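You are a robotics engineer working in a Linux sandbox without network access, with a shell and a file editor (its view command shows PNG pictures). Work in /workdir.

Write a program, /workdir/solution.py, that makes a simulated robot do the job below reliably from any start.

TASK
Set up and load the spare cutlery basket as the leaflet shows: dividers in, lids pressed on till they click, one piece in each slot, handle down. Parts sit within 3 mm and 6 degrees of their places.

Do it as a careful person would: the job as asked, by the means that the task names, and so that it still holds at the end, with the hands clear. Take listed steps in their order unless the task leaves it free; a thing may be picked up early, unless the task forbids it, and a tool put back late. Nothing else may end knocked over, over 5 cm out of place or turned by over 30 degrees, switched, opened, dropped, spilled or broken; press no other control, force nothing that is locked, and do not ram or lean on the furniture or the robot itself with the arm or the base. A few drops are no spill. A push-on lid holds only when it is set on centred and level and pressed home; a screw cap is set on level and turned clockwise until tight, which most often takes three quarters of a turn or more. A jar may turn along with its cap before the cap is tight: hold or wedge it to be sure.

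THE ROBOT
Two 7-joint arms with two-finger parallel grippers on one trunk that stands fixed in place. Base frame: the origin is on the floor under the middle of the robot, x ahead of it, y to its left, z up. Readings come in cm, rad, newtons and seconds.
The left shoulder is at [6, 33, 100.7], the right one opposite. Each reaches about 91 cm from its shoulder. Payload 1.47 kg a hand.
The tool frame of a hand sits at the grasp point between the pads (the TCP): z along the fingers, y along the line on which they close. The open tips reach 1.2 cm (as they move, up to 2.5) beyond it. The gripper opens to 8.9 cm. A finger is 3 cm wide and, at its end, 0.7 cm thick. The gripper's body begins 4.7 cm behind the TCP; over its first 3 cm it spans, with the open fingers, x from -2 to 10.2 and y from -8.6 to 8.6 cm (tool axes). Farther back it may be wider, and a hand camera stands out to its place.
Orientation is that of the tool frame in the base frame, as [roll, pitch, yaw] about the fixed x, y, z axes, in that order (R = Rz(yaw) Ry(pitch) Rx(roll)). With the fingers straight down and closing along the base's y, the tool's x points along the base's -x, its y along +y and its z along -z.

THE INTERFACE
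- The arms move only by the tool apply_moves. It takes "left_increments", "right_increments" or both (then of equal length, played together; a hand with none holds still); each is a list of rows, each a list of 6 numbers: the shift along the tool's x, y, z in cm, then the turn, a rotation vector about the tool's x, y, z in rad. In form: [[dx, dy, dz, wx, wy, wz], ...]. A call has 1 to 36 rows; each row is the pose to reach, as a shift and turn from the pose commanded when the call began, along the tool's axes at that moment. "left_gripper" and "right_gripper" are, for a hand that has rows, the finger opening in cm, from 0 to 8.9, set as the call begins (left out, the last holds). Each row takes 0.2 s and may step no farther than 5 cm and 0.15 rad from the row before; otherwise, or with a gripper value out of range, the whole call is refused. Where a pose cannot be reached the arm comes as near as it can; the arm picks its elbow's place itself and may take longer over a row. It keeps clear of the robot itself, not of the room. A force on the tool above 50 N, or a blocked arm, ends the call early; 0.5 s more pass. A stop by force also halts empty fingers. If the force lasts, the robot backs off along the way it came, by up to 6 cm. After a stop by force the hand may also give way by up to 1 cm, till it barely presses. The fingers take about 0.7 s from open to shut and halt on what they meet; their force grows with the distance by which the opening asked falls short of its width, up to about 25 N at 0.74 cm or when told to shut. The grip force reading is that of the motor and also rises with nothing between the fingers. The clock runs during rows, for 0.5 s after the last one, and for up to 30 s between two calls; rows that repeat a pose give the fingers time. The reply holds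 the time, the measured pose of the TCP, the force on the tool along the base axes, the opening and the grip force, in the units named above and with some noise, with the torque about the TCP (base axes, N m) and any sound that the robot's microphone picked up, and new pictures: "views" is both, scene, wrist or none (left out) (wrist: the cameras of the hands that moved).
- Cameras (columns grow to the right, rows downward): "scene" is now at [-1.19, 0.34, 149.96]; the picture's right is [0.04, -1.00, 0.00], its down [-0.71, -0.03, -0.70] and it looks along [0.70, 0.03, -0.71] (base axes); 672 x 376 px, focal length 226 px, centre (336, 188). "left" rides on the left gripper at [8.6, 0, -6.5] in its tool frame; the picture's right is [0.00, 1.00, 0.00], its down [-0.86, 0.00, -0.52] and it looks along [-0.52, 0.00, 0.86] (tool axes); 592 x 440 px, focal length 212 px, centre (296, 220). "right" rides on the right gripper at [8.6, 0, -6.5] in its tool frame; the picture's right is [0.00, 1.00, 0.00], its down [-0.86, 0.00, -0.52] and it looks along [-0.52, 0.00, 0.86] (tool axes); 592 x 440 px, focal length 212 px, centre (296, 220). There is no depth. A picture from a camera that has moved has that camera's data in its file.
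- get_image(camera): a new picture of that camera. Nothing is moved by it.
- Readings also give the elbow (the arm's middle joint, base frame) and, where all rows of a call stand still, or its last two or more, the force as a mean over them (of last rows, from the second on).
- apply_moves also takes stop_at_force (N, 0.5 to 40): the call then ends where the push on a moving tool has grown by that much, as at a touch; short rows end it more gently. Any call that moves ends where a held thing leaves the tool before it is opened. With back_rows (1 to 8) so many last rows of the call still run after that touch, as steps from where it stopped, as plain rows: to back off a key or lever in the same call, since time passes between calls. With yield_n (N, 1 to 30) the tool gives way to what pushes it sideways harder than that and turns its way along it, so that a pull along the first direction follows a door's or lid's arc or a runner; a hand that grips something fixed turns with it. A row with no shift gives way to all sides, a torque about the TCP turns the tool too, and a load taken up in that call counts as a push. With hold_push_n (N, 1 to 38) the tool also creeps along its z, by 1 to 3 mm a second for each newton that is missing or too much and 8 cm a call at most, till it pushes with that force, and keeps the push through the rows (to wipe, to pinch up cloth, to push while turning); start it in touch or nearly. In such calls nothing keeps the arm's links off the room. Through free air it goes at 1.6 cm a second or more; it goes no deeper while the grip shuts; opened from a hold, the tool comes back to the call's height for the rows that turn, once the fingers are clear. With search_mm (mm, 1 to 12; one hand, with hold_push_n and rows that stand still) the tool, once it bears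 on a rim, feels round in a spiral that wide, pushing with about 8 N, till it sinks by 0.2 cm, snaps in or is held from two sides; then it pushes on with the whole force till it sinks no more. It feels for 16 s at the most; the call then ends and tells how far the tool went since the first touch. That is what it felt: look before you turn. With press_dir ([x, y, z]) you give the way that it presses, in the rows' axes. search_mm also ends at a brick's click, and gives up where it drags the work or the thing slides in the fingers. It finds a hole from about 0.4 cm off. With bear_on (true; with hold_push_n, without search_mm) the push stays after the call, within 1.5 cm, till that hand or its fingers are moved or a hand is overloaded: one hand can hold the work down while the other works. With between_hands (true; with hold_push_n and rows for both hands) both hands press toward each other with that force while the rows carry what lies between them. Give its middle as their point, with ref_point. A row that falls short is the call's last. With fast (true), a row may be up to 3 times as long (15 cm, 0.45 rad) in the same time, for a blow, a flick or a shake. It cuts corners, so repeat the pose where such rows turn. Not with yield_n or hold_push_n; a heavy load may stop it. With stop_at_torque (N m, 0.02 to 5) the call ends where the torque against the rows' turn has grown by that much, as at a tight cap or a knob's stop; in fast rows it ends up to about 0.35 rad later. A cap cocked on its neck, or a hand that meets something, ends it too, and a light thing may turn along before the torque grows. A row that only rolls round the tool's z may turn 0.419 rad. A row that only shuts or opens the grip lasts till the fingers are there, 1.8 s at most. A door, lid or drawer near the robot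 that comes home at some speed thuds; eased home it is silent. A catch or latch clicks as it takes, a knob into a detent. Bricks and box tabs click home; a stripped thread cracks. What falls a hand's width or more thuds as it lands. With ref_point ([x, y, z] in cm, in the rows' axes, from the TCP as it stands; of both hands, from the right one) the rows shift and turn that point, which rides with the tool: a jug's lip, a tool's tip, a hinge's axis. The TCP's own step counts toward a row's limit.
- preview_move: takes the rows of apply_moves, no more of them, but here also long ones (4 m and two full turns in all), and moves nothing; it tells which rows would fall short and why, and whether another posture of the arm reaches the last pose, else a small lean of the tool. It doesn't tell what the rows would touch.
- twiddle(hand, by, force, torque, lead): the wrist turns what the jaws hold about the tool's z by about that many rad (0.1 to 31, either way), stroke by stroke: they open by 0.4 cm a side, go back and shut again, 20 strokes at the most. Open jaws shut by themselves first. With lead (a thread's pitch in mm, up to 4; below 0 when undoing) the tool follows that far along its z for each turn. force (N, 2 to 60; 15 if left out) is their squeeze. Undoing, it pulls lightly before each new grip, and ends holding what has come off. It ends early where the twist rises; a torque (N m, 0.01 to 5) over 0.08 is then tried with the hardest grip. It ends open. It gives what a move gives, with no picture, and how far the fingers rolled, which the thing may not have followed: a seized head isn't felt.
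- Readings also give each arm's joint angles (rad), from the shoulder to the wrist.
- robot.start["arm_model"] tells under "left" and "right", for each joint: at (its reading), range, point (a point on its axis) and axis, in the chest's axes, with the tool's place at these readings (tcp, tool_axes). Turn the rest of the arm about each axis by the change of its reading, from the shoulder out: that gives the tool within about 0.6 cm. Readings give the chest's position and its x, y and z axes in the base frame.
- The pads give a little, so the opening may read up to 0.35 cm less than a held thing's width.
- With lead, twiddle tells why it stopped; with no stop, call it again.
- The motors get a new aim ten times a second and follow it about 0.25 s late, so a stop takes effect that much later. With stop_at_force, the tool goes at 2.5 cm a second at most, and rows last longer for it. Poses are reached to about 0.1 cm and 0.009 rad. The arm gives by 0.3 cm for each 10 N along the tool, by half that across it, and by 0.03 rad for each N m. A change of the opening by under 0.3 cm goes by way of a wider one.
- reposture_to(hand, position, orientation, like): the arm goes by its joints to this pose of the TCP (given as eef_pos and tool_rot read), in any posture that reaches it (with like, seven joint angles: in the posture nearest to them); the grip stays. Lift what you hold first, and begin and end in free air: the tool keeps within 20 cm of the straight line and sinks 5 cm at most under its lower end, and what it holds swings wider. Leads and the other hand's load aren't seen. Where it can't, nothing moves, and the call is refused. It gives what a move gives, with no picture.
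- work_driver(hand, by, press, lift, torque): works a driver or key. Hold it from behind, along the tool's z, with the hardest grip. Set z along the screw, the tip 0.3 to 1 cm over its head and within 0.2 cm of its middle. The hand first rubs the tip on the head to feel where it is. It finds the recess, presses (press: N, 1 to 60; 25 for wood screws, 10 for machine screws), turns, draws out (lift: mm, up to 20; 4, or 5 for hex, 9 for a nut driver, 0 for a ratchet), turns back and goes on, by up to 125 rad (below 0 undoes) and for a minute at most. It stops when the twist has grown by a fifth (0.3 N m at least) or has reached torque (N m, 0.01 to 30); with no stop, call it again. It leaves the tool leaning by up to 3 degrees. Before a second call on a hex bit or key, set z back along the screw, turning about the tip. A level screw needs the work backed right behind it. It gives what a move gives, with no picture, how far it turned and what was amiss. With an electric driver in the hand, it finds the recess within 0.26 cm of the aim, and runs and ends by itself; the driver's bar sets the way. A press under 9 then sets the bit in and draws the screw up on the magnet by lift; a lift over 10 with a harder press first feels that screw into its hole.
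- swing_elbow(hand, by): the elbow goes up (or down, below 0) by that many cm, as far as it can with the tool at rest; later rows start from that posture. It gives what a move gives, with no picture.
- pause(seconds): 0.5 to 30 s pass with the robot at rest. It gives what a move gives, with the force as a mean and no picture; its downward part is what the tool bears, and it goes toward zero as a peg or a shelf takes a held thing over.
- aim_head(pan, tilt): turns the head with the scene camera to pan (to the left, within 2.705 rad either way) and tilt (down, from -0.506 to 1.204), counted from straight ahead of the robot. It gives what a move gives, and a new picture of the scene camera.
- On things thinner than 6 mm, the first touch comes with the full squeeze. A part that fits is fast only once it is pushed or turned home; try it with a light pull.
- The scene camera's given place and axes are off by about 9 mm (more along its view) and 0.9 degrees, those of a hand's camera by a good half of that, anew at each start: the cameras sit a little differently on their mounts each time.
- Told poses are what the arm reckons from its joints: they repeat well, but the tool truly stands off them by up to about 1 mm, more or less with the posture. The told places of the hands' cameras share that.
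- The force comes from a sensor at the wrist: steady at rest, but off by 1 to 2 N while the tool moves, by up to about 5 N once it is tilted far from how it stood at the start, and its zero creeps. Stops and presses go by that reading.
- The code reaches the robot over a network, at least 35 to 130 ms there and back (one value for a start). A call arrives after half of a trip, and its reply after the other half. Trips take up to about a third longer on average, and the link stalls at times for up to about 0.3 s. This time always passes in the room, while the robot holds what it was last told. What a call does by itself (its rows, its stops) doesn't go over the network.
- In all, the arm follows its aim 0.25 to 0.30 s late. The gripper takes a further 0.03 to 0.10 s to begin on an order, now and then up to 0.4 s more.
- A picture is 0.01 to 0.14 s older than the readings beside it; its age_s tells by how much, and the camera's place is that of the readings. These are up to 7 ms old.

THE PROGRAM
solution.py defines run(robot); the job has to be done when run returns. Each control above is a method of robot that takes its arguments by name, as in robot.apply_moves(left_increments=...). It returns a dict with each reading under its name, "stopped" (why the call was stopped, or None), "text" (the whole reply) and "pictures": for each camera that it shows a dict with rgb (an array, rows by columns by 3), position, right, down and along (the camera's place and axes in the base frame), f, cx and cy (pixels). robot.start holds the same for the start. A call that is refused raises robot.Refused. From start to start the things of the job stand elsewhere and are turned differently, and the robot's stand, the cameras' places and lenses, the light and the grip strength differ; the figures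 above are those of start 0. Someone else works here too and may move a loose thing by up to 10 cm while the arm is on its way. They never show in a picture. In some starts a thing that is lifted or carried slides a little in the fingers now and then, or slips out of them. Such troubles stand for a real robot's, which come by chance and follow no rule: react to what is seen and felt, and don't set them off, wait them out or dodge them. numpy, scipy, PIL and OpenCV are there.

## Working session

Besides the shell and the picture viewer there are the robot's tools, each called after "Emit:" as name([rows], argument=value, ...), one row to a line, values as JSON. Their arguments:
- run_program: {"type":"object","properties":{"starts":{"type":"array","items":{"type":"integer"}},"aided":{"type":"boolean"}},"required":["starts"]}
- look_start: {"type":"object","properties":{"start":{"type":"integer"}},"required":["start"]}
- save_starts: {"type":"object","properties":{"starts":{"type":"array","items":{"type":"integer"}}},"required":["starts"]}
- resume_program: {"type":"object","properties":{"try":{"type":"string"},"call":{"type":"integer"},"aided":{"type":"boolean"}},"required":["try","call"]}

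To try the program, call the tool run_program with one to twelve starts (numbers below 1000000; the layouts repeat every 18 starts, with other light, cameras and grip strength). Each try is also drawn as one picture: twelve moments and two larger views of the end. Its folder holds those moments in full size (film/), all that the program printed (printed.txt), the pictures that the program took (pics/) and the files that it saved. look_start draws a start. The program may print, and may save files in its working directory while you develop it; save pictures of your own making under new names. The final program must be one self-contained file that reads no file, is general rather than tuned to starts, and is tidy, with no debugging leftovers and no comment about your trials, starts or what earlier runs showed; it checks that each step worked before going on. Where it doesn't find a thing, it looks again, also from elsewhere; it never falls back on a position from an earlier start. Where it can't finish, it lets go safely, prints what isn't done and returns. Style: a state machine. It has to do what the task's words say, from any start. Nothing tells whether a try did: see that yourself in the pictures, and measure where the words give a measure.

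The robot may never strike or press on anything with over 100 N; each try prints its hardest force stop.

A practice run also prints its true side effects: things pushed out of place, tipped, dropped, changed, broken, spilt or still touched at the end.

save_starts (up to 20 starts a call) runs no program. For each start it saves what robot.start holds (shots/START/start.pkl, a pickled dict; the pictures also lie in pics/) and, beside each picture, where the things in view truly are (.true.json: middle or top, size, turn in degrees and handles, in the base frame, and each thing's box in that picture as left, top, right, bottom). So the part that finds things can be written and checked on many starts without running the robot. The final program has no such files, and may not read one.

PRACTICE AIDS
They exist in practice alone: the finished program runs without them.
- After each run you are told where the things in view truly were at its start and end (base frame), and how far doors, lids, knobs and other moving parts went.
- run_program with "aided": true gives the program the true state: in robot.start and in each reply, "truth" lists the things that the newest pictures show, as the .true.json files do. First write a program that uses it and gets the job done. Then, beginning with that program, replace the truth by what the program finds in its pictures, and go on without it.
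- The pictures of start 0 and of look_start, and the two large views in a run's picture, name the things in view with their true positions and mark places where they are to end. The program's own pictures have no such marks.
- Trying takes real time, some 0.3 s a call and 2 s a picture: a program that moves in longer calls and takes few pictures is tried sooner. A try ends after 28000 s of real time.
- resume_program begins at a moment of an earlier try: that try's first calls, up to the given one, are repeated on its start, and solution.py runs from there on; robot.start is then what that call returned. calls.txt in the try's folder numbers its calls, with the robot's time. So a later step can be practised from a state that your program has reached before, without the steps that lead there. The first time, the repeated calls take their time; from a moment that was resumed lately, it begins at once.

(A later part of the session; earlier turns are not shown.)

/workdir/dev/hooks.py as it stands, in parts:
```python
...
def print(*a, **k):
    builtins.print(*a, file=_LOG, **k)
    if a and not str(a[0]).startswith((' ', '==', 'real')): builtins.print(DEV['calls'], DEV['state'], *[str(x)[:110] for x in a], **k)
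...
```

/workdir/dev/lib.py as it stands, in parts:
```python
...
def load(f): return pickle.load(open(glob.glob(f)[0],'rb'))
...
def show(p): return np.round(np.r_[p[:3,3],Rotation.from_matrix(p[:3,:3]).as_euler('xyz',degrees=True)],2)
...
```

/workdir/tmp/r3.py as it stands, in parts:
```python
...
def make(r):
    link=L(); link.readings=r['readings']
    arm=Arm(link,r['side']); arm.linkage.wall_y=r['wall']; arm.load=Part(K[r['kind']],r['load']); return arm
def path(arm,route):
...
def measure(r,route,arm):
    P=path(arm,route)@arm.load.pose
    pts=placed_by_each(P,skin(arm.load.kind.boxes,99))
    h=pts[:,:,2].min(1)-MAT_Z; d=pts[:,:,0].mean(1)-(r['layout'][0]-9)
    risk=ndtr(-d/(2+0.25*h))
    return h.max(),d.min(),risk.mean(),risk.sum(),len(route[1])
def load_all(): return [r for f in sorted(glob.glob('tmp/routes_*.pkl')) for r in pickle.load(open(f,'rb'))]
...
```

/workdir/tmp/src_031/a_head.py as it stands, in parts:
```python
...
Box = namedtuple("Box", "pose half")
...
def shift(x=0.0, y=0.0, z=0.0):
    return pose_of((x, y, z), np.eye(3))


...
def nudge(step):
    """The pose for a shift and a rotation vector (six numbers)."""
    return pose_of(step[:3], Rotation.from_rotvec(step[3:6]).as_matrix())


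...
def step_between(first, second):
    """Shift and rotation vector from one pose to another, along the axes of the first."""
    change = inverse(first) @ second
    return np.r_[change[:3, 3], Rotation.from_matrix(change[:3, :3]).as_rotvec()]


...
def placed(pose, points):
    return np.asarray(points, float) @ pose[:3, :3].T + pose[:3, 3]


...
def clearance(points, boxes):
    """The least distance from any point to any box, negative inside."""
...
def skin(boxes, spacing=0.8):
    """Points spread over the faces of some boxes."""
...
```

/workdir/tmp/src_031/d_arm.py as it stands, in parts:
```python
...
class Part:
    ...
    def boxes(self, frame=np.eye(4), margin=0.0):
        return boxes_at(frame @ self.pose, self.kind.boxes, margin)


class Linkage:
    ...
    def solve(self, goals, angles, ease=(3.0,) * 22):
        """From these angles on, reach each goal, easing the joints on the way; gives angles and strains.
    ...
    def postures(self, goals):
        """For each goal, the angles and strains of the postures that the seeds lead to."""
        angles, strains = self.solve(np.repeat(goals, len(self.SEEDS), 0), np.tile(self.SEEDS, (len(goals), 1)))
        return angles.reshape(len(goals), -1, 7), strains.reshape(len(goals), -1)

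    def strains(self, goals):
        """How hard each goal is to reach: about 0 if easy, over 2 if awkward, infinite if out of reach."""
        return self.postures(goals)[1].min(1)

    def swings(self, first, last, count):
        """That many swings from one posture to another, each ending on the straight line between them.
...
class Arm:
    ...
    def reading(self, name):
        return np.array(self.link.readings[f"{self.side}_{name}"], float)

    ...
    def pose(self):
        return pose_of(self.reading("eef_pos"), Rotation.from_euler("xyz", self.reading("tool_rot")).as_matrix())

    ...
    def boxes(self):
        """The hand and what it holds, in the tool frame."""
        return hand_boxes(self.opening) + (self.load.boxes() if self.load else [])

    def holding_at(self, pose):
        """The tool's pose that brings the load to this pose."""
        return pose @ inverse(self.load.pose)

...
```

```bash
cd /workdir && export OMP_NUM_THREADS=1 && cat > tmp/r8.py <<'EOF'
import sys; sys.path.insert(0,'tmp'); sys.path.insert(0,'dev')
from r3 import *
R=[r for r in load_all() if r['state']=='insert_piece']
print(len(R))
for r in R[int(sys.argv[1])::int(sys.argv[2])]:
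    obs=[Box(*b) for b in r['obstacles']]; arm=make(r); goal=r['goal']
    route=arm.route(goal,obs,(1,3)); base=measure(r,route,arm)
    s=show(arm.pose@arm.load.pose); g=show(goal@arm.load.pose)
    rise=route[0][-1][2,3]-arm.pose[2,3] if route[0] else 0; fall=route[1][-1][0][2,3]-goal[2,3]
    print(r['layout'][:2],r['kind'],r['side'][0],np.round(s).astype(int),np.round(g).astype(int),'rise %.0f fall %.0f n%d'%(rise,fall,base[4]),'h%.0f d%.0f r%.2f'%(base[0],base[1],base[3]),flush=True)
EOF
(python3 tmp/r8.py 0 4 > tmp/o1.txt &  python3 tmp/r8.py 1 4 > tmp/o2.txt; wait); cat tmp/o1.txt tmp/o2.txt; sed -n 1,346p src/b_model.py | grep -n "class Piece" 
```

```text
120
(63, -5.5) dinner fork r [ 63  -2  82   0   0 -90] [  69    2   87  145  -73 -144] rise 10 fall 10 n1 h22 d8 r0.86
(63, -5.5) soup spoon r [ 63  -2  82   0   0 -90] [  69   -4   87  145  -73 -144] rise 10 fall 10 n1 h22 d8 r0.88
(63, -5.5) coffee spoon r [ 63  -6  90 180 -30 -90] [  69  -16   87  145  -73 -144] rise 0 fall 5 n3 h18 d8 r1.32
(63, 4.5) soup spoon l [63 -4 82  0  0 90] [  69    6   87  145  -73 -144] rise 10 fall 10 n1 h22 d6 r1.43
(63, 4.5) cake fork l [63  2 82  0  0 90] [  69    0   87  145  -73 -144] rise 10 fall 10 n1 h22 d6 r1.28
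(58, -0.5) dinner fork r [ 58  -4  82   0   0 -90] [  64    7   87  145  -73 -144] rise 10 fall 5 n1 h17 d7 r0.68
(58, -0.5) soup spoon r [ 58  -4  82   0   0 -90] [  64    1   87  145  -73 -144] rise 10 fall 5 n1 h17 d7 r0.66
(58, -0.5) coffee spoon r [ 55  -3  89 180 -42 -60] [  64  -11   87  145  -73 -144] rise 0 fall 5 n3 h17 d9 r0.75
(53, -0.5) soup spoon r [ 53  -4  82   0   0 -90] [  59    1   87  145  -73 -144] rise 10 fall 5 n1 h17 d6 r0.77
(53, -0.5) cake fork l [53  2 82  0  0 90] [  59   -5   87  145  -73 -144] rise 5 fall 10 n1 h22 d4 r1.26
(53, -5.5) dinner fork r [ 53  -8  82   0   0 -90] [  59    2   87  145  -73 -144] rise 10 fall 10 n1 h22 d7 r0.95
(53, -5.5) soup spoon r [ 53  -8  82   0   0 -90] [  59   -4   87  145  -73 -144] rise 10 fall 5 n1 h17 d7 r0.66
(53, -5.5) coffee spoon r [ 50   0  89 180 -42 -60] [  59  -16   87  145  -73 -144] rise 0 fall 0 n3 h14 d9 r0.49
(48, 4.5) soup spoon r [ 48   2  82   0   0 -90] [  54    6   87  145  -73 -144] rise 10 fall 5 n1 h17 d5 r1.07
(48, 4.5) cake fork l [48  8 82  0  0 90] [  54    0   87  145  -73 -144] rise 10 fall 5 n1 h17 d3 r2.04
(48, -10.5) dinner fork r [ 48 -14  82   0   0 -90] [  54   -3   87  145  -73 -144] rise 10 fall 10 n1 h22 d7 r0.83
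(48, -10.5) soup spoon r [ 48 -14  82   0   0 -90] [  54   -9   87  145  -73 -144] rise 10 fall 5 n1 h17 d7 r0.58
(48, -10.5) coffee spoon r [ 45  -5  89 180 -42 -60] [  54  -21   87  145  -73 -144] rise 0 fall 5 n1 h17 d9 r0.43
(48, -15.5) soup spoon r [ 48 -18  82   0   0 -90] [  54  -14   87  145  -73 -144] rise 10 fall 5 n1 h17 d7 r0.53
(48, -15.5) cake fork l [ 51 -36  82   0   0 108] [  54  -20   87  145  -73 -144] rise 10 fall 5 n1 h17 d3 r2.51
(48, -0.5) dinner fork r [ 48  -4  82   0   0 -90] [  54    7   87  145  -73 -144] rise 10 fall 10 n1 h22 d6 r1.23
(48, -0.5) soup spoon r [ 48  -4  82   0   0 -90] [  54    1   87  145  -73 -144] rise 10 fall 5 n1 h17 d6 r0.89
(48, -0.5) coffee spoon r [ 45  -3  89 180 -42 -60] [  54  -11   87  145  -73 -144] rise 0 fall 5 n3 h17 d9 r0.81
(48, -5.5) soup spoon r [ 48  -8  82   0   0 -90] [  54   -4   87  145  -73 -144] rise 10 fall 5 n1 h17 d7 r0.68
(48, -5.5) cake fork l [48 -2 82  0  0 90] [  54  -10   87  145  -73 -144] rise 10 fall 5 n1 h17 d4 r2.27
(43, -5.5) dinner fork r [ 43  -8  82   0   0 -90] [  49    2   87  145  -73 -144] rise 10 fall 10 n1 h22 d6 r1.02
(43, -5.5) soup spoon r [ 43  -8  82   0   0 -90] [  49   -4   87  145  -73 -144] rise 10 fall 5 n1 h17 d6 r0.71
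(43, -5.5) coffee spoon r [ 40  -8  89 180 -42 -60] [  49  -16   87  145  -73 -144] rise 0 fall 5 n3 h17 d8 r0.67
(43, -0.5) soup spoon r [ 43  -4  82   0   0 -90] [  49    1   87  145  -73 -144] rise 10 fall 5 n1 h17 d6 r0.88
(43, -0.5) cake fork l [43  2 82  0  0 90] [  49   -5   87  145  -73 -144] rise 10 fall 5 n1 h17 d3 r2.69
120
(63, -5.5) dinner fork r [ 63  -2  82   0   0 -90] [  69    2   87  145  -73 -144] rise 10 fall 10 n1 h22 d8 r0.91
(63, -5.5) cake fork r [ 63  -8  82   0   0 -90] [  69  -10   87  145  -73 -144] rise 10 fall 5 n1 h17 d8 r0.53
(63, -5.5) coffee spoon r [ 63  -8  82   0   0 -90] [  69  -16   87  145  -73 -144] rise 5 fall 5 n1 h17 d8 r0.23
(63, 4.5) soup spoon l [ 63   5  90 180 -30  90] [  69    6   87  145  -73 -144] rise 0 fall 5 n3 h17 d8 r1.25
(63, 4.5) coffee spoon r [ 63   2  82   0   0 -90] [  69   -6   87  145  -73 -144] rise 5 fall 10 n1 h22 d8 r0.48
(58, -0.5) dinner fork r [ 58  -4  82   0   0 -90] [  64    7   87  145  -73 -144] rise 10 fall 10 n1 h22 d7 r0.95
(58, -0.5) cake fork l [58  2 82  0  0 90] [  64   -5   87  145  -73 -144] rise 10 fall 10 n1 h22 d6 r1.37
(58, -0.5) coffee spoon l [58  2 82  0  0 90] [  64  -11   87  145  -73 -144] rise 10 fall 10 n1 h22 d7 r1.10
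(53, -0.5) soup spoon l [  50    2   89 -180  -42   60] [  59    1   87  145  -73 -144] rise 0 fall 0 n3 h14 d9 r0.25
(53, -0.5) coffee spoon l [53  2 82  0  0 90] [  59  -11   87  145  -73 -144] rise 10 fall 5 n1 h17 d6 r1.07
(53, -5.5) dinner fork r [ 53  -8  82   0   0 -90] [  59    2   87  145  -73 -144] rise 10 fall 10 n1 h22 d7 r0.95
(53, -5.5) cake fork l [53 -2 82  0  0 90] [  59  -10   87  145  -73 -144] rise 10 fall 5 n1 h17 d5 r1.44
(53, -5.5) coffee spoon l [53 -2 82  0  0 90] [  59  -16   87  145  -73 -144] rise 10 fall 5 n1 h17 d6 r1.05
(48, 4.5) soup spoon l [  45    7   89 -180  -42   60] [  54    6   87  145  -73 -144] rise 0 fall 5 n3 h17 d9 r0.63
(48, 4.5) coffee spoon l [48  8 82  0  0 90] [  54   -6   87  145  -73 -144] rise 10 fall 5 n1 h17 d5 r1.49
(48, -10.5) dinner fork r [ 48 -14  82   0   0 -90] [  54   -3   87  145  -73 -144] rise 10 fall 10 n1 h22 d7 r0.86
(48, -10.5) cake fork l [48 -8 82  0  0 90] [  54  -15   87  145  -73 -144] rise 10 fall 5 n1 h17 d4 r1.94
(48, -10.5) coffee spoon l [ 51 -31  82   0   0 108] [  54  -21   87  145  -73 -144] rise 10 fall 5 n1 h17 d3 r2.10
(48, -15.5) soup spoon r [ 45 -10  89 180 -42 -60] [  54  -14   87  145  -73 -144] rise 0 fall 5 n3 h17 d10 r0.75
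(48, -15.5) coffee spoon r [ 48 -18  82   0   0 -90] [  54  -26   87  145  -73 -144] rise 5 fall 5 n1 h17 d6 r0.42
(48, -0.5) dinner fork r [ 48  -4  82   0   0 -90] [  54    7   87  145  -73 -144] rise 10 fall 10 n1 h22 d6 r1.23
(48, -0.5) cake fork r [ 48  -4  82   0   0 -90] [  54   -5   87  145  -73 -144] rise 10 fall 5 n1 h17 d7 r0.80
(48, -0.5) coffee spoon l [48  2 82  0  0 90] [  54  -11   87  145  -73 -144] rise 10 fall 5 n1 h17 d5 r1.45
(48, -5.5) soup spoon r [ 45  -8  89 180 -42 -60] [  54   -4   87  145  -73 -144] rise 0 fall 5 n3 h17 d10 r0.57
(48, -5.5) coffee spoon l [48 -2 82  0  0 90] [  54  -16   87  145  -73 -144] rise 10 fall 5 n1 h17 d6 r1.36
(43, -5.5) dinner fork r [ 43  -8  82   0   0 -90] [  49    2   87  145  -73 -144] rise 10 fall 10 n1 h22 d6 r0.98
(43, -5.5) cake fork r [ 43  -8  82   0   0 -90] [  49  -10   87  145  -73 -144] rise 10 fall 5 n1 h17 d6 r0.83
(43, -5.5) coffee spoon l [43 -2 82  0  0 90] [  49  -16   87  145  -73 -144] rise 10 fall 5 n1 h17 d5 r1.79
(43, -0.5) soup spoon l [ 39   1  90 180 -30  60] [  49    1   87  145  -73 -144] rise 5 fall 0 n3 h20 d9 r0.87
(43, -0.5) coffee spoon l [43  2 82  0  0 90] [  49  -11   87  145  -73 -144] rise 10 fall 5 n1 h17 d4 r1.79
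249:class Piece:
```

```bash
cd /workdir && sed -n 175,346p src/b_model.py; cat dev/fake.py
```

```text
        return Grip(tool @ shift(z=depth + overlap), dislike, 7.15, 8.7, max(depth, 0.4), False)

    def grips(self, pose):
        """By the upper edge; less deep or nearer an end if something leans there; across the edges if it lies."""
        pinches = self.last_grips() + [self.by_top(x, lean, depth, 1.0 + 0.15 * abs(x) + 0.7 * (2.3 - depth))
                                       for x, lean in ((0, 15), (0, 0), (2.5, 15), (-2.5, 15), (4.2, 0), (-4.2, 15))
                                       for depth in (2, 1.3)]
        if pose[2, 2] < 0:
            pinches = [grip._replace(tool=shift(z=self.top) @ turn("x", 180) @ grip.tool, last=False)
                       for grip in pinches]
        return pinches + [self.by_edges(pose, *choice)
                          for choice in product((3.5, -3.5, 4.3, -4.3), (0, 180), (0, 25), (1.0, 0.4))]

    def last_grips(self):
        return [self.by_top(0.0, 15, 2.3, 0.0), self.by_top(-1.0, 28, 2.3, 0.4), self.by_top(1.0, 0, 2.3, 0.6)]

    def offers(self, side, held):
        return [shift(0, y, z) @ turn("z", way) @ turn("x", -roll * side) @ shift(z=-self.top / 2)
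                for y, z, way, roll in product((-8, 0, 8), (13, 17), (-25, 0, 25), (35, 55, 90))]


class Lid:
    """Its frame lies under its middle, with x along it; a block stands at each end."""

    name, tint, flips = "lid", "grey", (0, 180)
    top, press_opening, slots = 0.8, 2.6, (3.25, 0.0, -3.25)
    boxes = [box((-5.25, 5.25), (-2.85, 2.85), (0, top)),
             box((5.25, 6.7), (-1.4, 1.4), (0, 2.2)), box((-6.7, -5.25), (-1.4, 1.4), (0, 2.2))]
    holder, lying = [], [turn("z", way) for way in (0, 60, -60)]

    def edges(self, eye):
        return joined([rectangle(0, 5.25, 2.85, self.top, (22, 16), self.top)]
                      + [rectangle(x, 0.575, 0.825, self.top, (4, 6), self.top, hole=True) for x in self.slots]
                      + [rectangle(x, 0.725, 1.4, 2.2, (3, 5), 2.2) for x in (5.97, -5.97)])

    def pattern(self, x, y):
        from_slot = np.min([np.abs(x - slot) for slot in self.slots], 0)
        plate = within(x, y, 5.1, 2.65) & ~within(from_slot, y, 0.7, 0.95)
        beside = within(x, y, 5.0, 4.0) & (np.abs(y) > 3.4)
        return 1.0 * plate - (beside | within(from_slot, y, 0.45, 0.7))

    def grips(self, pose):
        return self.last_grips()

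    def last_grips(self):
        return [Grip(tool_over(-6.5, z, lean), dislike, 2.8, 4.4)
                for z, lean, dislike in ((1.3, 20, 0.0), (1.25, 30, 0.4), (1.15, 0, 0.5))]


class Head:
    """The steel of a piece of cutlery, by the corners (x, y) of half its outline."""

    tint, boxes = "grey", []

    def __init__(self, corners):
        corners = np.c_[corners, np.zeros(len(corners))]
        self.length, self.width = corners[-1, 0], 2 * corners[:, 1].max()
        self.rim = joined([edge(start * mirror, end * mirror, np.cross((0, 0, 1), unit(end - start)) * mirror,
                                int(np.linalg.norm(end - start) / 0.25) + 1)
                           for start, end in zip(corners, corners[1:]) for mirror in ((1, 1, 1), (1, -1, 1))])

    def edges(self, eye):
        return self.rim


def fork_head(neck, shoulder, tines, tip, half_width):
    return Head([(neck, 0.28), (shoulder, 0.3), (tines, half_width), (tip, half_width - 0.12)])


def spoon_head(neck, middle, half_length, half_width):
    angles = np.linspace(np.pi - np.arcsin(0.3 / half_width), 0, 14)
    return Head([(neck, 0.28), *zip(middle + half_length * np.cos(angles), half_width * np.sin(angles))])


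class Piece:
    """A kind of cutlery.  Its frame lies at the handle's end, x toward the head, z out of the hollow.

    The head is gripped at head_at, and bulges below the handle by bulge.
    """

    width, half_thickness, on_rails, flips = 1.35, 0.45, 1.4, (0,)

    def __init__(self, name, tint, handle, head, head_at, bulge):
        self.name, self.tint, self.handle, self.head = name, tint, handle, head
        self.head_at, self.bulge = head_at, bulge
        self.length = length = head.length
        thick, half = self.half_thickness, head.width / 2
        tip = 0.65 * half if bulge else half
        self.boxes = [box((0, handle), (-self.width / 2, self.width / 2), (-thick, thick)),
                      box((handle, length - 1.0), (-half, half), (-thick - bulge, thick)),
                      box((length - 1.0, length), (-tip, tip), (-thick, thick))]
        self.holder = [box((x - 0.3, x + 0.3), (-2.7, 2.7), (-self.on_rails, -thick)) for x in (1.3, handle + 0.7)]
        self.lying = [turn("z", way) @ shift(-length / 2, 0, thick) @ turn("x", roll)
                      for way in (90, -90) for roll in (0, 180)]

    def rivets(self, eye):
        z = 0.35 * np.sign(eye[2])
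        return joined([edge((x + side, -0.08, z), (x + side, 0.08, z), (-np.sign(side), 0, 0), 5)
                       for x in (2.35, 7.18) for side in (0.16, -0.16)])

    def edges(self, eye):
        return outline(self.boxes[0], eye, 0.15)

    def grips(self, pose):
        """By the handle, with the camera toward the head or away from it, clear of the mat or of the rails.

        In a tight spot anywhere along it will do, with the fingers barely open.  The width lies between the
        handle's width and its thickness, as the piece may be on its side.
        """
        deep, face = np.clip(MAT_Z + 0.15 - placed(pose, (4, 0, 0))[2], -0.95, -0.3), face_up(pose)
        holds = [(3.8, 0, 28, 0.0, 2.8), (3.8, 0, 17, 0.3, 2.8), (4.0, 180, 0, 0.3, 2.8), (4.0, 180, -15, 0.6, 2.8),
                 (2.0, 0, 28, 0.9, 2.8), (5.5, 0, 28, 0.9, 2.8), (5.5, 180, -15, 1.2, 2.8)]
        holds += [(x, way, lean, MAKESHIFT, 2.0) for x in (0.6, 2, 3.5, 5, 6.5, 8, 9.2)
                  for way, lean in ((0, 0), (0, 28), (180, 0), (180, 28), (180, -20))]
        return [Grip(face @ shift(x) @ turn("z", way) @ tool_over(0, lowest + corner_drop(lean), lean), dislike + more,
                     1.15, opening, max(-0.2 - lowest, 0.4), False)
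                for lowest, more in ((deep, 0.0), (-0.3, 0.8)) for x, way, lean, dislike, opening in holds]

    def last_grips(self):
        """Across the head, leaning so that the piece can be stood on its handle from above."""
        return [Grip(turn("z", 180) @ tool_over(-self.head_at, 0, lean, depth=1.0), dislike,
                     self.head.width, self.head.width + 1.2) for lean, dislike in ((55, 0.0), (50, 0.3), (46, 0.8))]

    def offers(self, side, held):
        """Level; or, if it is held from the back, with its head raised so that it can be taken from below."""
        if held.tool[2, 2] > 0:
            return [shift(0, y, 20) @ turn("z", way * side) @ turn("y", -pitch) @ turn("x", 180) @ shift(-9)
                    for y, way, pitch in product((-8, 0, 8), (60, 90), (30, 42))]
        return [shift(0, y, 7) @ turn("z", way * side) @ shift(-9) for y in range(-12, 13, 6) for way in (90, 108)]


def floor_under(kind, pose):
    """The height of what a part lies on: the mat, or the lower table beside it."""
    return min(MAT_Z, placed(pose, skin(kind.boxes[:1], 99))[:, 2].min())


BASKET, DIVIDER, LID = Basket(), Divider(), Lid()
# How far the mouth of a slot lies above the basket's floor.
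MOUTH = BASKET.top + LID.top - BASKET.floor


class Assembly:
    """The basket with the dividers and lids that are in it, as (kind, pose in its frame)."""

    tint = "grey"

    def __init__(self, parts):
        self.boxes, edges = list(BASKET.boxes), [BASKET.rim]
        for kind, pose in parts:
            own = kind.edges(None)
            self.boxes += boxes_at(pose, kind.boxes)
            edges.append(own._replace(points=placed(pose, own.points)))
        self.all = joined(edges)

    def edges(self, eye):
        return self.all


# One kind for each bay, from the basket's handle on.
PIECES = (Piece("dinner fork", "blue", 10.5, fork_head(11.2, 13.95, 15.2, 19.6, 1.26), 17.9, 0.0),
          Piece("soup spoon", "red", 10.5, spoon_head(11.2, 16.2, 2.8, 1.8), 16.3, 0.3),
          Piece("cake fork", "yellow", 9.6, fork_head(10.2, 10.9, 11.8, 15.2, 0.96), 14.0, 0.0),
          Piece("coffee spoon", "green", 9.6, spoon_head(10.2, 12.7, 2.1, 1.26), 12.7, 0.1))

# The leaflet's steps in their order; place is in the basket's frame.  Each bay is filled from the back.
Step = namedtuple("Step", "label kind place")
STEPS = ([Step(f"divider {index + 1}", DIVIDER, shift(0, y, BASKET.floor)) for index, y in enumerate(BASKET.grooves)]
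         + [Step(f"lid {index + 1}", LID, shift(0, y, BASKET.top)) for index, y in enumerate(BASKET.bays)]
         + [Step(f"{piece.name} {index + 1}", piece, shift(x, y, BASKET.floor) @ turn("y", -90))
            for piece, y in zip(PIECES, BASKET.bays) for index, x in enumerate(LID.slots)])


"""Kinematic stand-in: no physics, no vision.  python3 dev/fake.py X0 Y0 seed [v]"""
from lib import *
import lib, traceback
G=lib.__dict__
REAL=bool(os.environ.get('REAL')); REALS={n:G[n] for n in 'refine match_mesh match_piece shows_back stands_out twist_of resting_pose find_parts'.split()}
class FakeRobot:
    class Refused(Exception): pass
    def __init__(s,verbose):
        s.start=load('/workdir/shots/6/start.pkl'); s.r={k:v for k,v in s.start.items() if k!='pictures'}; s.L=linkages(); s.v=verbose; s.t=0; s.n=0; s.width=0; s.worst=0
    def setp(s,h,p,q):
        s.r[h+'_eef_pos']=p[:3,3].tolist(); s.r[h+'_tool_rot']=Rotation.from_matrix(p[:3,:3]).as_euler('xyz').tolist(); s.r[h+'_joint angles']=list(q)
    def reply(s,stopped=None,text=''): s.n+=1; return dict(s.r,text=text,stopped=stopped)
    def apply_moves(s,**a):
        for h in ('left','right'):
            if h+'_increments' in a:
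                p0=tool_of(s.r,h); q=np.array([s.r[h+'_joint angles']]); rows=a[h+'_increments']; text=''
                p=p0@nudge(np.array(rows[-1])); q,st=s.L[h].solve(np.array([p]),q,ease=(0.3,)*6)
                if np.isinf(st[0]): text='out of reach'
                else: s.worst=max(s.worst,st[0])
                s.setp(h,p,q[0]); s.t+=.2*len(rows)+.7
                if h+'_gripper' in a:
                    g=a[h+'_gripper']; s.r[h+'_gripper_width']=g if g>0 else s.width
                if s.v: print('   ',h[0],'move',show(p),np.round(q[0],1),np.round(st,1))
        return s.reply(text=text+' heard: snap')
    def reposture_to(s,hand,position,orientation,like):
        s.t+=1+np.abs(np.array(like)-s.r[hand+'_joint angles']).max()*1.6
        p=pose_of(position,Rotation.from_euler('xyz',orientation).as_matrix()); s.setp(hand,p,like)
        if s.v: print('   ',hand[0],'swing',show(p),np.round(like,1))
        return s.reply()
def scene(X0,Y0,seed):
    rng=np.random.default_rng(seed); parts=[Part(DIVIDER,shift(X0,Y0+d,MAT_Z)) for d in (5.2,0,-5.2)]
    for k,ys in zip(PIECES,((41.5,37.1,32.7),(27.9,22.8,17.7),(-18.3,-22.7,-27.1),(-31.6,-36,-40.4))): parts+=[Part(k,shift(X0+5.5,Y0+y,76.2)) for y in ys]
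    for y in (39,18,-16,-37):
        for _ in range(500):
            if abs(y)>30 and rng.random()<.3: p=shift(X0+rng.uniform(0,10),Y0+np.sign(y)*rng.uniform(49,54),MAT_Z-.8)@turn('z',rng.uniform(0,180))
            else: p=shift(X0+rng.uniform(-4.5,0),Y0+y+rng.uniform(-4,5),MAT_Z)@turn('z',rng.uniform(0,180))
            if clearance(skin(boxes_at(p,LID.boxes)),[b for o in parts for b in o.boxes()+boxes_at(o.pose,o.kind.holder)])>1.0: break
        parts.append(Part(LID,p))
    return shift(X0+16.2,Y0-1.95,MAT_Z),parts
class FakeView:
    camera=turn('x',180)
    def tint_at(s,n,p): return np.full(len(p),50.)
    def lifted(s,p,a,h): return raised(p,h)
def simulate(X0,Y0,seed,verbose=False):
    R=FakeRobot(verbose); job=Job(R); B,parts=scene(X0,Y0,seed)
    Arm.look=lambda s: FakeView()
    if REAL:
        d=load('/workdir/runs/021_start74/v*hand_over_l.pkl'); mount=inverse(d['tool'])@new_view('/workdir/runs/021_start74/v*hand_over_l.pkl').told
        def look(s):
            c=s.pose@mount; return View(dict(d['picture'],position=c[:3,3],right=c[:3,0],down=c[:3,1],along=c[:3,2]),s.pose,s.opening,np.eye(4))
        Arm.look=look
    G['guess_baskets']=lambda v,c: [B]
    G['calibrate']=lambda v,b: (np.eye(4),Fit(b,1))
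    G['refine']=lambda views,pose,*a,**k: Fit(pose,1)
    G['match_mesh']=lambda v,p,*a: Fit(p,1)
    G['match_piece']=lambda v,pose,*a,**k: pose
    backs=set()
    def sb(v,p,k):
        new=k.bulge>0 and k.name not in backs; backs.add(k.name); return new
    G['shows_back']=sb; G['stands_out']=lambda *a: True; G['twist_of']=lambda *a: 0.0; G['resting_pose']=lambda v,p,k,b: levelled(p,p[2,3])
    def fp(view,kind,centre,size,*a,**k):
        src=job.bench.loose if job.bench.front is not None else parts
        return [p.pose for p in src if p.kind is kind and (np.abs(middle_of(p)[:2]-centre)<size).all()]
    G['find_parts']=fp
    if REAL:
        depth=[0]
        for n in REALS:
            def both(*a,n=n,fake=G[n],**k):
                if depth[0]: return REALS[n](*a,**k)
                depth[0]+=1
                try: REALS[n](*a,**k)
                finally: depth[0]-=1
                return fake(*a,**k)
            G[n]=both
    close=Arm.__dict__.get('_close') or Arm.close; Arm._close=close
    def cl(s,l,w): R.width=w.width; close(s,l,w); R.width=0
    Arm.close=cl
    state=State.FIND_BASKET; log=[]; t=time.process_time()
    while state is not State.DONE:
        try:
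            if verbose: print(state.name,job.todo[0].label if job.todo else '')
            was=state; state=getattr(job,state.name.lower())()
            if was is State.CHOOSE and state is State.PICK: log.append(job.plan.arm.side[0]+str(job.plan.grip)+('R' if job.plan.relay else '')+'(%.1f)'%job.plan.cost)
            if len(log)>40: raise Trouble('loop')
        except Trouble as e:
            log.append(f'!! {job.todo[0].label if job.todo else ""} {state.name}: {e}')
            if verbose: traceback.print_exc()
            break
    print((X0,Y0,seed),'t %.0f calls %d cpu %.0f worst %.1f'%(R.t,R.n,time.process_time()-t,R.worst),*log,flush=True); return job
if __name__=='__main__':
    if len(sys.argv)>3: simulate(float(sys.argv[1]),float(sys.argv[2]),int(sys.argv[3]),len(sys.argv)>4)
    else:
        from multiprocessing import Pool
        seed=int(sys.argv[1]) if len(sys.argv)>1 else 0
        def one(a): simulate(*a)
        with Pool(2) as P: P.map(one,[(x,y,seed*100+i) for i,(x,y) in enumerate(((63,-5.5),(63,4.5),(58,-.5),(53,-.5),(53,-5.5),(48,4.5),(48,-10.5),(48,-15.5),(48,-.5),(48,-5.5),(43,-5.5),(43,-.5)))],1)
```

```bash
cd /workdir && cat dev/slips.py; for b in 023 024 025 026 031; do echo == $b; python3 dev/slips.py $b | cut -c1-200; done
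```

```text
import sys,re,glob
for d in sorted(glob.glob(f'/workdir/runs/{sys.argv[1]}*')):
    L=open(max(glob.glob(d+'/printed.txt')+glob.glob(d+'/log.txt'),key=lambda f:len(open(f).read()))).read().split('\n')
    w={'l':0,'r':0}; tc={}; state=''; n=0
    for l in L:
        if l.startswith('=='): state=l[3:].split(' (')[0]
        m=re.match(r'  (\d+) t(\d+) (\w) (\w+) (\d*) ?\[([^]]*)\].* w ([\d.]+)',l)
        if m:
            h=m.group(3); x=float(m.group(7)); p=[float(v) for v in m.group(6).split(',')]
            if m.group(5)=='1' and 0.2<x<w[h]-0.5: tc[h]=(int(m.group(2)),p,int(m.group(1))); n+=1
            w[h]=x; last=(h,int(m.group(2)),p,int(m.group(1)))
        if 'slipped out' in l and not l.startswith(' '):
            h,t,p,c=last; t0,p0,c0=tc[h]
            print(d[14:],state,'call',c,'calls since grip',c-c0,'s',t-t0,'moved',[round(a-b,1) for a,b in zip(p,p0)],'grip no',n)
== 023
023_start84 hand_over dinner fork 1 call 193 calls since grip 2 s 5 moved [-6.0, 0.0, 15.9] grip no 8
023_start84 insert_piece dinner fork 2 call 277 calls since grip 6 s 12 moved [0.7, 25.8, 26.3] grip no 12
023_start84 hand_over cake fork 1 call 522 calls since grip 3 s 5 moved [-0.0, -0.1, 15.9] grip no 26
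023_start88 hand_over dinner fork 1 call 195 calls since grip 3 s 7 moved [-11.8, -47.6, 10.3] grip no 8
023_start90 set_lid lid 3 call 159 calls since grip 2 s 4 moved [0.1, -0.1, 16.1] grip no 6
023_start90 lay_down coffee spoon 1 call 560 calls since grip 2 s 9 moved [-0.0, -0.0, 27.9] grip no 32
023_start90 hand_over coffee spoon 3 call 691 calls since grip 4 s 11 moved [-0.2, -18.6, 6.6] grip no 42
023_start91 pick coffee spoon 3 call 556 calls since grip 1 s 2 moved [0.0, 0.0, 6.0] grip no 31
023_start95 pick lid 1 call 109 calls since grip 1 s 2 moved [-0.0, -0.0, 6.0] grip no 4
023_start95 insert_piece dinner fork 2 call 294 calls since grip 5 s 10 moved [1.1, 25.8, 32.3] grip no 12
== 024
024_start101 pick divider 3 call 81 calls since grip 1 s 2 moved [0.0, 0.1, 5.9] grip no 3
024_start96 pick divider 3 call 80 calls since grip 1 s 2 moved [-0.0, -0.1, 6.0] grip no 3
024_start96 hand_over dinner fork 2 call 247 calls since grip 2 s 7 moved [-10.0, -0.1, 22.0] grip no 11
024_start96 insert_piece coffee spoon 3 call 755 calls since grip 6 s 12 moved [2.1, 3.3, 22.4] grip no 41
024_start99 set_lid lid 1 call 106 calls since grip 2 s 2 moved [0.1, -0.1, 6.0] grip no 4
024_start99 set_lid lid 1 call 133 calls since grip 2 s 4 moved [19.3, -30.7, 11.3] grip no 5
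== 025
025_start129 pick divider 3 call 81 calls since grip 1 s 2 moved [-0.1, 0.0, 6.0] grip no 3
025_start129 pick dinner fork 2 call 256 calls since grip 1 s 1 moved [0.0, -0.0, 6.0] grip no 11
025_start129 insert_piece dinner fork 3 call 333 calls since grip 5 s 11 moved [0.6, 25.8, 33.4] grip no 15
025_start129 pick dinner fork 3 call 356 calls since grip 1 s 2 moved [-0.1, -0.1, 6.0] grip no 16
025_start130 hand_over coffee spoon 3 call 642 calls since grip 2 s 4 moved [-6.1, -0.1, 16.0] grip no 40
025_start133 pick divider 3 call 80 calls since grip 1 s 1 moved [-0.0, 0.1, 6.1] grip no 3
025_start137 lay_down coffee spoon 1 call 559 calls since grip 2 s 8 moved [-8.6, 0.1, 21.2] grip no 27
025_start137 insert_piece coffee spoon 1 call 658 calls since grip 5 s 9 moved [-0.5, -0.2, 9.6] grip no 32
== 026
026_start144 insert_piece dinner fork 1 call 227 calls since grip 5 s 10 moved [0.9, -17.8, 27.3] grip no 10
026_start146 pick divider 1 call 37 calls since grip 1 s 2 moved [-0.0, 0.1, 5.9] grip no 1
026_start146 pick lid 2 call 166 calls since grip 1 s 2 moved [-0.1, -0.1, 6.1] grip no 6
== 031
031_start164 insert_piece dinner fork 1 call 235 calls since grip 6 s 12 moved [0.8, 25.7, 22.5] grip no 10
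031_start164 insert_piece dinner fork 2 call 311 calls since grip 5 s 11 moved [0.7, 25.8, 32.4] grip no 14
031_start167 insert_piece dinner fork 1 call 215 calls since grip 8 s 14 moved [0.4, 25.6, 22.5] grip no 9
031_start167 pick dinner fork 1 call 239 calls since grip 1 s 2 moved [0.0, 0.0, 6.1] grip no 10
031_start169 pick dinner fork 3 call 273 calls since grip 1 s 2 moved [-0.0, 0.0, 6.1] grip no 13
```

```bash
cd /workdir && export OMP_NUM_THREADS=1 && cat > tmp/r9.py <<'EOF'
import sys; sys.path.insert(0,'tmp'); sys.path.insert(0,'dev')
from r3 import *
R=[r for r in load_all() if r['state']=='insert_piece']
def table(arm,goal,obstacles,r):
    def room(tools): return clearance(np.vstack([placed(tool, points) for tool in tools]), obstacles)
    D=arm.DETOURS[:8]
    starts = np.array([shift(-back, 0, rise) @ arm.pose for rise, _, back in D])
    ends = np.array([shift(-back / 2, 0, fall) @ goal for _, fall, back in D])
    now, points = np.tile(arm.reading("joint angles"), (len(starts), 1)), skin(arm.boxes(), 1.5)
    firsts, first_strains = arm.linkage.solve(starts, now, ease=(0.003,) * 6)
    [postures], [strains] = arm.linkage.postures(np.array([goal]))
    costs = strains + 0.12 * np.abs(postures - now[0]).max(1)
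    posture=postures[np.argmin(costs)]
    lasts, last_strains = arm.linkage.solve(ends, np.tile(posture, (len(ends), 1)), ease=(3.0,) * 4)
    out=''
    for count in (1,3,6):
        out+=' | '
        for i in (0,1,2,3):
            sw,way=arm.linkage.swings(firsts[i],lasts[i],count)
            out+=('%.1f '%room(way)) if sw else '--- '
    # straight line of the load
    a=arm.pose@arm.load.pose; b=goal@arm.load.pose; s=step_between(a,b)
    tools=np.array([arm.holding_at(a@nudge(s*k/24)) for k in range(25)])
    q=now[:1]; st=[]
    for t in tools:
        q,x=arm.linkage.solve(t[None],q,ease=(0.3,)*6); st.append(x[0])
    return out+' | line room %.1f strain max %.1f end %.1f (best %.1f) need %.1f'%(room(tools),max(st),st[-1],strains.min(),room([starts[0],ends[0]])), np.round(now[0],1), np.round(posture,1)
for r in R[int(sys.argv[1])::int(sys.argv[2])]:
    obs=[Box(*b) for b in r['obstacles']]; arm=make(r); goal=r['goal']
    print(r['layout'][:2],r['kind'][:6],r['side'][0],*table(arm,goal,obs,r),flush=True)
EOF
(python3 tmp/r9.py 0 6 > tmp/o1.txt &  python3 tmp/r9.py 1 6 > tmp/o2.txt; wait); cat tmp/o1.txt tmp/o2.txt
```

```text
(63, -5.5) dinner r  | -3.9 -1.7 -1.1 0.7  | 0.5 2.0 2.7 5.5  | 0.8 2.6 3.3 5.8  | line room 3.5 strain max 0.2 end 0.2 (best 0.2) need 4.1 [-0.2  0.6  0.2  1.7  0.8  1.  -2.2] [ 0.6  0.2 -0.1  1.9 -1.4  0.3 -1.3]
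(63, -5.5) cake f l  | -2.4 0.1 0.1 2.7  | 3.5 3.5 4.1 5.8  | 3.5 3.5 4.1 5.8  | line room 2.9 strain max 1.3 end 0.1 (best 0.1) need 3.5 [ 0.3  0.9  0.4  1.4  0.8  0.6 -1.7] [ 1.   0.6 -0.3  1.4 -1.   0.8 -1.7]
(63, 4.5) soup s l  | -3.7 -1.4 -1.3 0.5  | 1.1 3.4 3.5 5.8  | 1.6 3.4 4.1 5.3  | line room 1.6 strain max 0.2 end 0.2 (best 0.2) need 3.6 [-0.1  0.7  0.3  1.7  0.9  0.9 -2.1] [ 0.7  0.2 -0.1  1.9 -1.2  0.6 -1.7]
(63, 4.5) coffee r  | --- --- --- ---  | 0.8 3.7 2.8 4.4  | 2.3 4.1 3.5 5.0  | line room 4.1 strain max 2.2 end 0.9 (best 0.3) need 4.1 [-0.3  0.8  0.4  1.7  1.5  1.5  0.7] [ 0.4  0.2 -0.1  2.  -1.6  0.1 -1.3]
(58, -0.5) soup s r  | -4.3 -1.7 -1.7 1.0  | 0.6 3.2 3.2 6.2  | 1.5 3.7 3.9 6.8  | line room 4.1 strain max 0.2 end 0.1 (best 0.1) need 4.1 [-0.3  0.6  0.2  1.9  1.   1.1 -2.4] [ 0.5  0.  -0.   2.1 -1.   0.3 -1.7]
(53, -0.5) dinner r  | -4.8 -2.4 -2.4 0.2  | 1.0 3.4 3.0 5.8  | 1.3 3.7 3.7 6.4  | line room 4.1 strain max 0.2 end 0.1 (best 0.1) need 4.1 [-0.3  0.4  0.2  2.1  1.   1.1 -2.4] [ 0.7 -0.   0.   2.1 -1.   0.5 -1.6]
(53, -0.5) cake f l  | -3.1 -0.8 -0.8 1.2  | 3.0 4.9 4.0 6.0  | 3.7 4.9 4.1 5.9  | line room 3.5 strain max 0.2 end 0.1 (best 0.1) need 4.1 [-0.2  0.4  0.2  2.1  1.1  1.  -2.4] [ 1.   0.3 -0.1  1.8 -1.   0.9 -1.7]
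(53, -5.5) soup s r  | -3.8 -1.2 -1.4 1.3  | 0.7 3.4 3.2 6.3  | 1.4 3.8 3.8 6.9  | line room 4.1 strain max 0.2 end 0.1 (best 0.1) need 4.1 [-0.4  0.4  0.2  2.1  1.   1.1 -2.5] [ 0.2 -0.2  0.2  2.4 -1.   0.2 -1.7]
(53, -5.5) coffee r  | --- --- --- ---  | 3.1 3.1 3.8 4.4  | 3.1 3.1 3.9 4.5  | line room 3.1 strain max 1.5 end 1.3 (best 0.3) need 3.1 [-0.2  0.8  0.3  1.5  1.   1.8  0.9] [-0.2 -0.3  0.4  2.6 -0.4 -0.1 -2.4]
(48, 4.5) soup s r  | -3.6 -1.1 -1.3 1.2  | 1.5 4.3 3.4 6.3  | 2.3 4.3 4.0 7.2  | line room 4.1 strain max 0.2 end 0.1 (best 0.1) need 4.1 [-0.1  0.3  0.1  2.3  1.2  1.  -2.5] [ 0.7 -0.1  0.1  2.2 -1.1  0.5 -1.5]
(48, -10.5) dinner r  | -4.1 -1.8 -1.8 0.1  | 0.6 3.1 3.0 5.7  | 0.9 3.4 3.5 6.2  | line room 4.1 strain max 0.4 end 0.1 (best 0.1) need 4.1 [-0.6  0.4  0.3  2.2  0.8  1.2 -2.5] [ 0.2 -0.4  0.3  2.5 -0.8  0.3 -1.9]
(48, -10.5) cake f l  | -2.2 0.4 0.1 2.4  | 4.1 4.9 4.1 5.9  | 4.1 4.9 4.1 5.9  | line room 3.5 strain max 0.2 end 0.1 (best 0.1) need 4.1 [ 0.1  0.3  0.1  2.3  1.4  0.9 -2.5] [ 1.2  0.5 -0.2  1.5 -0.9  1.1 -1.7]
(48, -15.5) soup s r  | -3.2 -0.6 -0.9 1.1  | 1.2 3.4 3.6 6.5  | 1.9 3.7 4.1 7.0  | line room 4.1 strain max 1.0 end 0.1 (best 0.1) need 4.1 [-0.7  0.4  0.3  2.1  0.8  1.2 -2.5] [ 0.2 -0.5  0.1  2.7 -0.5  0.1 -2.3]
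(48, -15.5) coffee r  | --- 5.8 --- ---  | 4.0 7.2 4.1 7.6  | 4.1 7.7 4.1 7.9  | line room 4.1 strain max 0.5 end 0.3 (best 0.3) need 4.1 [-0.6  0.3  0.2  2.1  1.1  1.7  0.7] [ 0.1 -0.5  0.1  2.8  1.1 -0.   2.4]
(48, -0.5) soup s r  | -3.5 -1.0 -1.3 1.3  | 1.2 4.0 3.3 6.3  | 2.0 4.3 4.0 7.1  | line room 4.1 strain max 0.2 end 0.1 (best 0.1) need 4.1 [-0.3  0.3  0.2  2.3  1.1  1.1 -2.5] [ 0.3 -0.2  0.3  2.4 -1.   0.3 -1.6]
(48, -5.5) dinner r  | -4.5 -2.1 -2.3 0.2  | 1.3 3.4 3.0 5.7  | 1.3 3.7 3.5 6.3  | line room 4.1 strain max 0.2 end 0.1 (best 0.1) need 4.1 [-0.5  0.3  0.2  2.3  1.   1.1 -2.5] [ 0.4 -0.2  0.3  2.4 -1.   0.4 -1.6]
(48, -5.5) cake f l  | -2.4 -0.0 -0.2 1.9  | 4.1 4.8 4.1 5.8  | 4.1 4.8 4.1 5.8  | line room 3.5 strain max 0.2 end 0.1 (best 0.1) need 4.1 [-0.   0.3  0.1  2.3  1.3  1.  -2.5] [ 1.1  0.3 -0.1  1.7 -1.   1.  -1.6]
(43, -5.5) soup s r  | -3.4 -1.3 -1.3 1.0  | 1.1 3.8 3.4 6.2  | 1.9 4.1 4.0 6.9  | line room 4.1 strain max 0.3 end 0.1 (best 0.1) need 4.1 [-0.6  0.2  0.3  2.4  1.   1.1 -2.6] [ 0.2 -0.5  0.4  2.6 -0.7  0.2 -1.9]
(43, -5.5) coffee r  | --- --- --- ---  | 2.7 4.8 3.5 6.4  | 2.8 5.2 3.7 6.2  | line room 4.1 strain max 1.1 end 0.4 (best 0.3) need 4.1 [-0.5  0.5  0.4  1.9  0.9  1.8  0.7] [ 0.5 -0.6 -0.3  2.8 -1.3  0.2 -1.7]
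(43, -0.5) soup s r  | -3.3 -1.0 -1.3 1.2  | 1.5 4.3 3.4 6.3  | 2.3 4.3 4.0 7.1  | line room 4.1 strain max 0.3 end 0.1 (best 0.1) need 4.1 [-0.3  0.2  0.2  2.5  1.1  1.1 -2.6] [ 0.3 -0.4  0.4  2.5 -0.9  0.3 -1.6]
(63, -5.5) dinner r  | -4.9 -2.3 -2.2 0.0  | 0.8 2.6 3.1 5.9  | 1.0 3.2 3.7 6.3  | line room 3.5 strain max 0.1 end 0.1 (best 0.1) need 4.1 [-0.3  0.7  0.3  1.7  0.9  1.1 -2.3] [ 0.6  0.2 -0.1  1.9 -0.9  0.3 -1.9]
(63, -5.5) coffee r  | -3.5 0.3 -0.6 3.2  | 1.2 3.8 3.6 6.6  | 2.3 4.6 4.1 7.1  | line room 4.1 strain max 0.7 end 0.7 (best 0.8) need 4.1 [-0.3  0.7  0.3  1.7  0.9  1.1 -2.3] [ 0.3  0.1 -0.2  2.2 -0.7 -0.1 -2.2]
(63, 4.5) soup s l  | --- --- --- ---  | --- 4.6 --- ---  | --- --- --- ---  | line room 4.1 strain max inf end 0.6 (best 0.2) need 4.1 [-0.5  0.8  0.3  1.6  1.4  1.7  0.8] [ 0.7  0.2 -0.1  1.9 -1.2  0.6 -1.7]
(63, 4.5) coffee l  | -3.8 -1.5 -1.2 0.8  | 2.4 3.7 4.0 5.5  | 3.1 3.9 4.1 5.3  | line room 2.1 strain max 0.2 end 0.1 (best 0.1) need 4.1 [-0.2  0.7  0.3  1.7  1.   1.  -2.2] [ 0.9  0.6 -0.2  1.5 -0.9  0.8 -1.9]
(58, -0.5) cake f l  | -3.3 -1.1 -0.8 0.5  | 2.3 4.8 4.0 6.3  | 3.0 4.9 4.1 6.2  | line room 3.5 strain max 0.2 end 0.1 (best 0.1) need 4.1 [-0.2  0.5  0.2  2.   1.   1.  -2.3] [ 1.   0.4 -0.2  1.7 -1.1  0.8 -1.6]
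(53, -0.5) dinner r  | -4.8 -2.4 -2.4 0.2  | 1.0 3.4 3.0 5.8  | 1.3 3.7 3.7 6.4  | line room 4.1 strain max 0.2 end 0.1 (best 0.1) need 4.1 [-0.3  0.4  0.2  2.1  1.   1.1 -2.4] [ 0.7 -0.   0.   2.1 -1.   0.5 -1.6]
(53, -0.5) coffee l  | -2.5 -0.3 -0.1 1.7  | 3.6 4.8 4.0 5.5  | 4.1 4.8 4.1 5.3  | line room 2.8 strain max 0.2 end 0.1 (best 0.1) need 4.1 [-0.1  0.4  0.2  2.2  1.1  0.9 -2.4] [ 1.1  0.5 -0.2  1.6 -1.1  0.9 -1.6]
(53, -5.5) soup s r  | --- --- --- ---  | 0.5 3.2 2.8 3.4  | 1.3 3.6 3.3 3.4  | line room 4.1 strain max 1.6 end 0.8 (best 0.1) need 4.1 [-0.3  0.8  0.5  1.4  0.9  1.8  1. ] [ 0.3 -0.2  0.1  2.4 -1.   0.2 -1.7]
(53, -5.5) coffee l  | -2.5 -0.1 -0.1 1.2  | 3.8 4.7 4.1 5.3  | 4.1 4.7 4.1 5.2  | line room 2.6 strain max 0.2 end 0.1 (best 0.1) need 4.1 [-0.1  0.4  0.2  2.1  1.2  0.9 -2.4] [ 1.2  0.6 -0.2  1.3 -0.8  1.  -1.8]
(48, 4.5) cake f r  | -2.5 0.0 -0.1 2.4  | 1.9 4.6 3.2 6.2  | 2.3 4.8 3.9 7.1  | line room 4.1 strain max 0.2 end 0.2 (best 0.2) need 4.1 [-0.1  0.3  0.1  2.3  1.3  1.  -2.5] [ 0.5 -0.2  0.1  2.4 -1.2  0.3 -1.4]
(48, -10.5) dinner r  | -4.1 -1.8 -1.8 0.1  | 0.6 3.1 3.0 5.7  | 0.9 3.4 3.5 6.2  | line room 4.1 strain max 0.4 end 0.1 (best 0.1) need 4.1 [-0.6  0.4  0.3  2.2  0.8  1.2 -2.5] [ 0.2 -0.4  0.3  2.5 -0.8  0.3 -1.9]
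(48, -10.5) coffee r  | -3.0 0.0 -0.4 2.8  | 1.4 3.3 3.2 6.5  | 2.0 4.0 3.9 7.1  | line room 4.1 strain max 1.0 end 0.2 (best 0.3) need 4.1 [-0.5  0.3  0.2  2.3  1.   1.1 -2.5] [ 0.2 -0.4 -0.2  2.8 -1.  -0.1 -2.1]
(48, -15.5) soup s r  | --- --- --- ---  | 1.6 3.9 3.5 4.0  | 2.1 4.1 3.8 4.1  | line room 4.1 strain max 0.6 end 0.6 (best 0.1) need 4.1 [-0.7  0.7  0.7  1.6  0.7  1.8  0.9] [ 0.2 -0.5  0.1  2.7 -0.5  0.1 -2.3]
(48, -15.5) coffee r  | -2.8 0.1 -0.0 3.1  | 1.0 2.6 3.5 6.5  | 1.8 3.5 4.0 7.1  | line room 4.1 strain max 1.8 end 0.3 (best 0.3) need 4.1 [-0.6  0.4  0.3  2.2  0.8  1.2 -2.5] [ 0.4 -0.5 -0.5  2.8 -1.  -0.  -2.3]
(48, -0.5) cake f r  | -1.4 0.4 0.8 2.8  | 2.1 4.5 3.3 6.3  | 2.4 4.8 3.9 7.1  | line room 4.1 strain max 0.2 end 0.2 (best 0.1) need 4.1 [-0.2  0.3  0.2  2.3  1.2  1.  -2.5] [-0.1 -0.4  0.6  2.5 -0.8  0.1 -1.8]
(48, -5.5) dinner r  | -4.5 -2.1 -2.3 0.2  | 1.3 3.4 3.0 5.7  | 1.3 3.7 3.5 6.3  | line room 4.1 strain max 0.2 end 0.1 (best 0.1) need 4.1 [-0.5  0.3  0.2  2.3  1.   1.1 -2.5] [ 0.4 -0.2  0.3  2.4 -1.   0.4 -1.6]
(48, -5.5) coffee l  | -2.0 0.2 0.2 1.8  | 3.5 4.2 4.1 5.1  | 3.5 4.2 4.1 5.0  | line room 2.6 strain max 0.2 end 0.1 (best 0.1) need 4.1 [ 0.   0.3  0.1  2.3  1.3  1.  -2.5] [ 1.2  0.5 -0.2  1.5 -0.9  1.  -1.7]
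(43, -5.5) soup s l  | --- --- --- ---  | 2.1 3.5 3.7 7.2  | 2.6 3.9 4.1 7.5  | line room 4.1 strain max inf end inf (best 0.1) need 4.1 [-0.2  0.2  0.1  2.5  1.6  1.7  0.5] [ 1.1  0.1 -0.   2.  -1.   1.1 -1.6]
(43, -5.5) coffee l  | -1.5 1.0 0.8 2.7  | 2.9 3.7 4.1 4.9  | 2.9 3.7 4.1 4.8  | line room 2.6 strain max 0.3 end 0.1 (best 0.1) need 4.1 [ 0.1  0.2  0.1  2.5  1.4  0.9 -2.6] [ 1.3  0.5 -0.1  1.6 -0.9  1.1 -1.6]
(43, -0.5) cake f r  | -1.6 0.4 0.5 2.7  | 2.2 4.7 3.5 6.4  | 2.6 4.9 4.0 7.1  | line room 4.1 strain max 0.3 end 0.1 (best 0.1) need 4.1 [-0.2  0.2  0.2  2.5  1.2  1.  -2.6] [ 0.1 -0.5  0.5  2.7 -0.7  0.1 -1.9]
```

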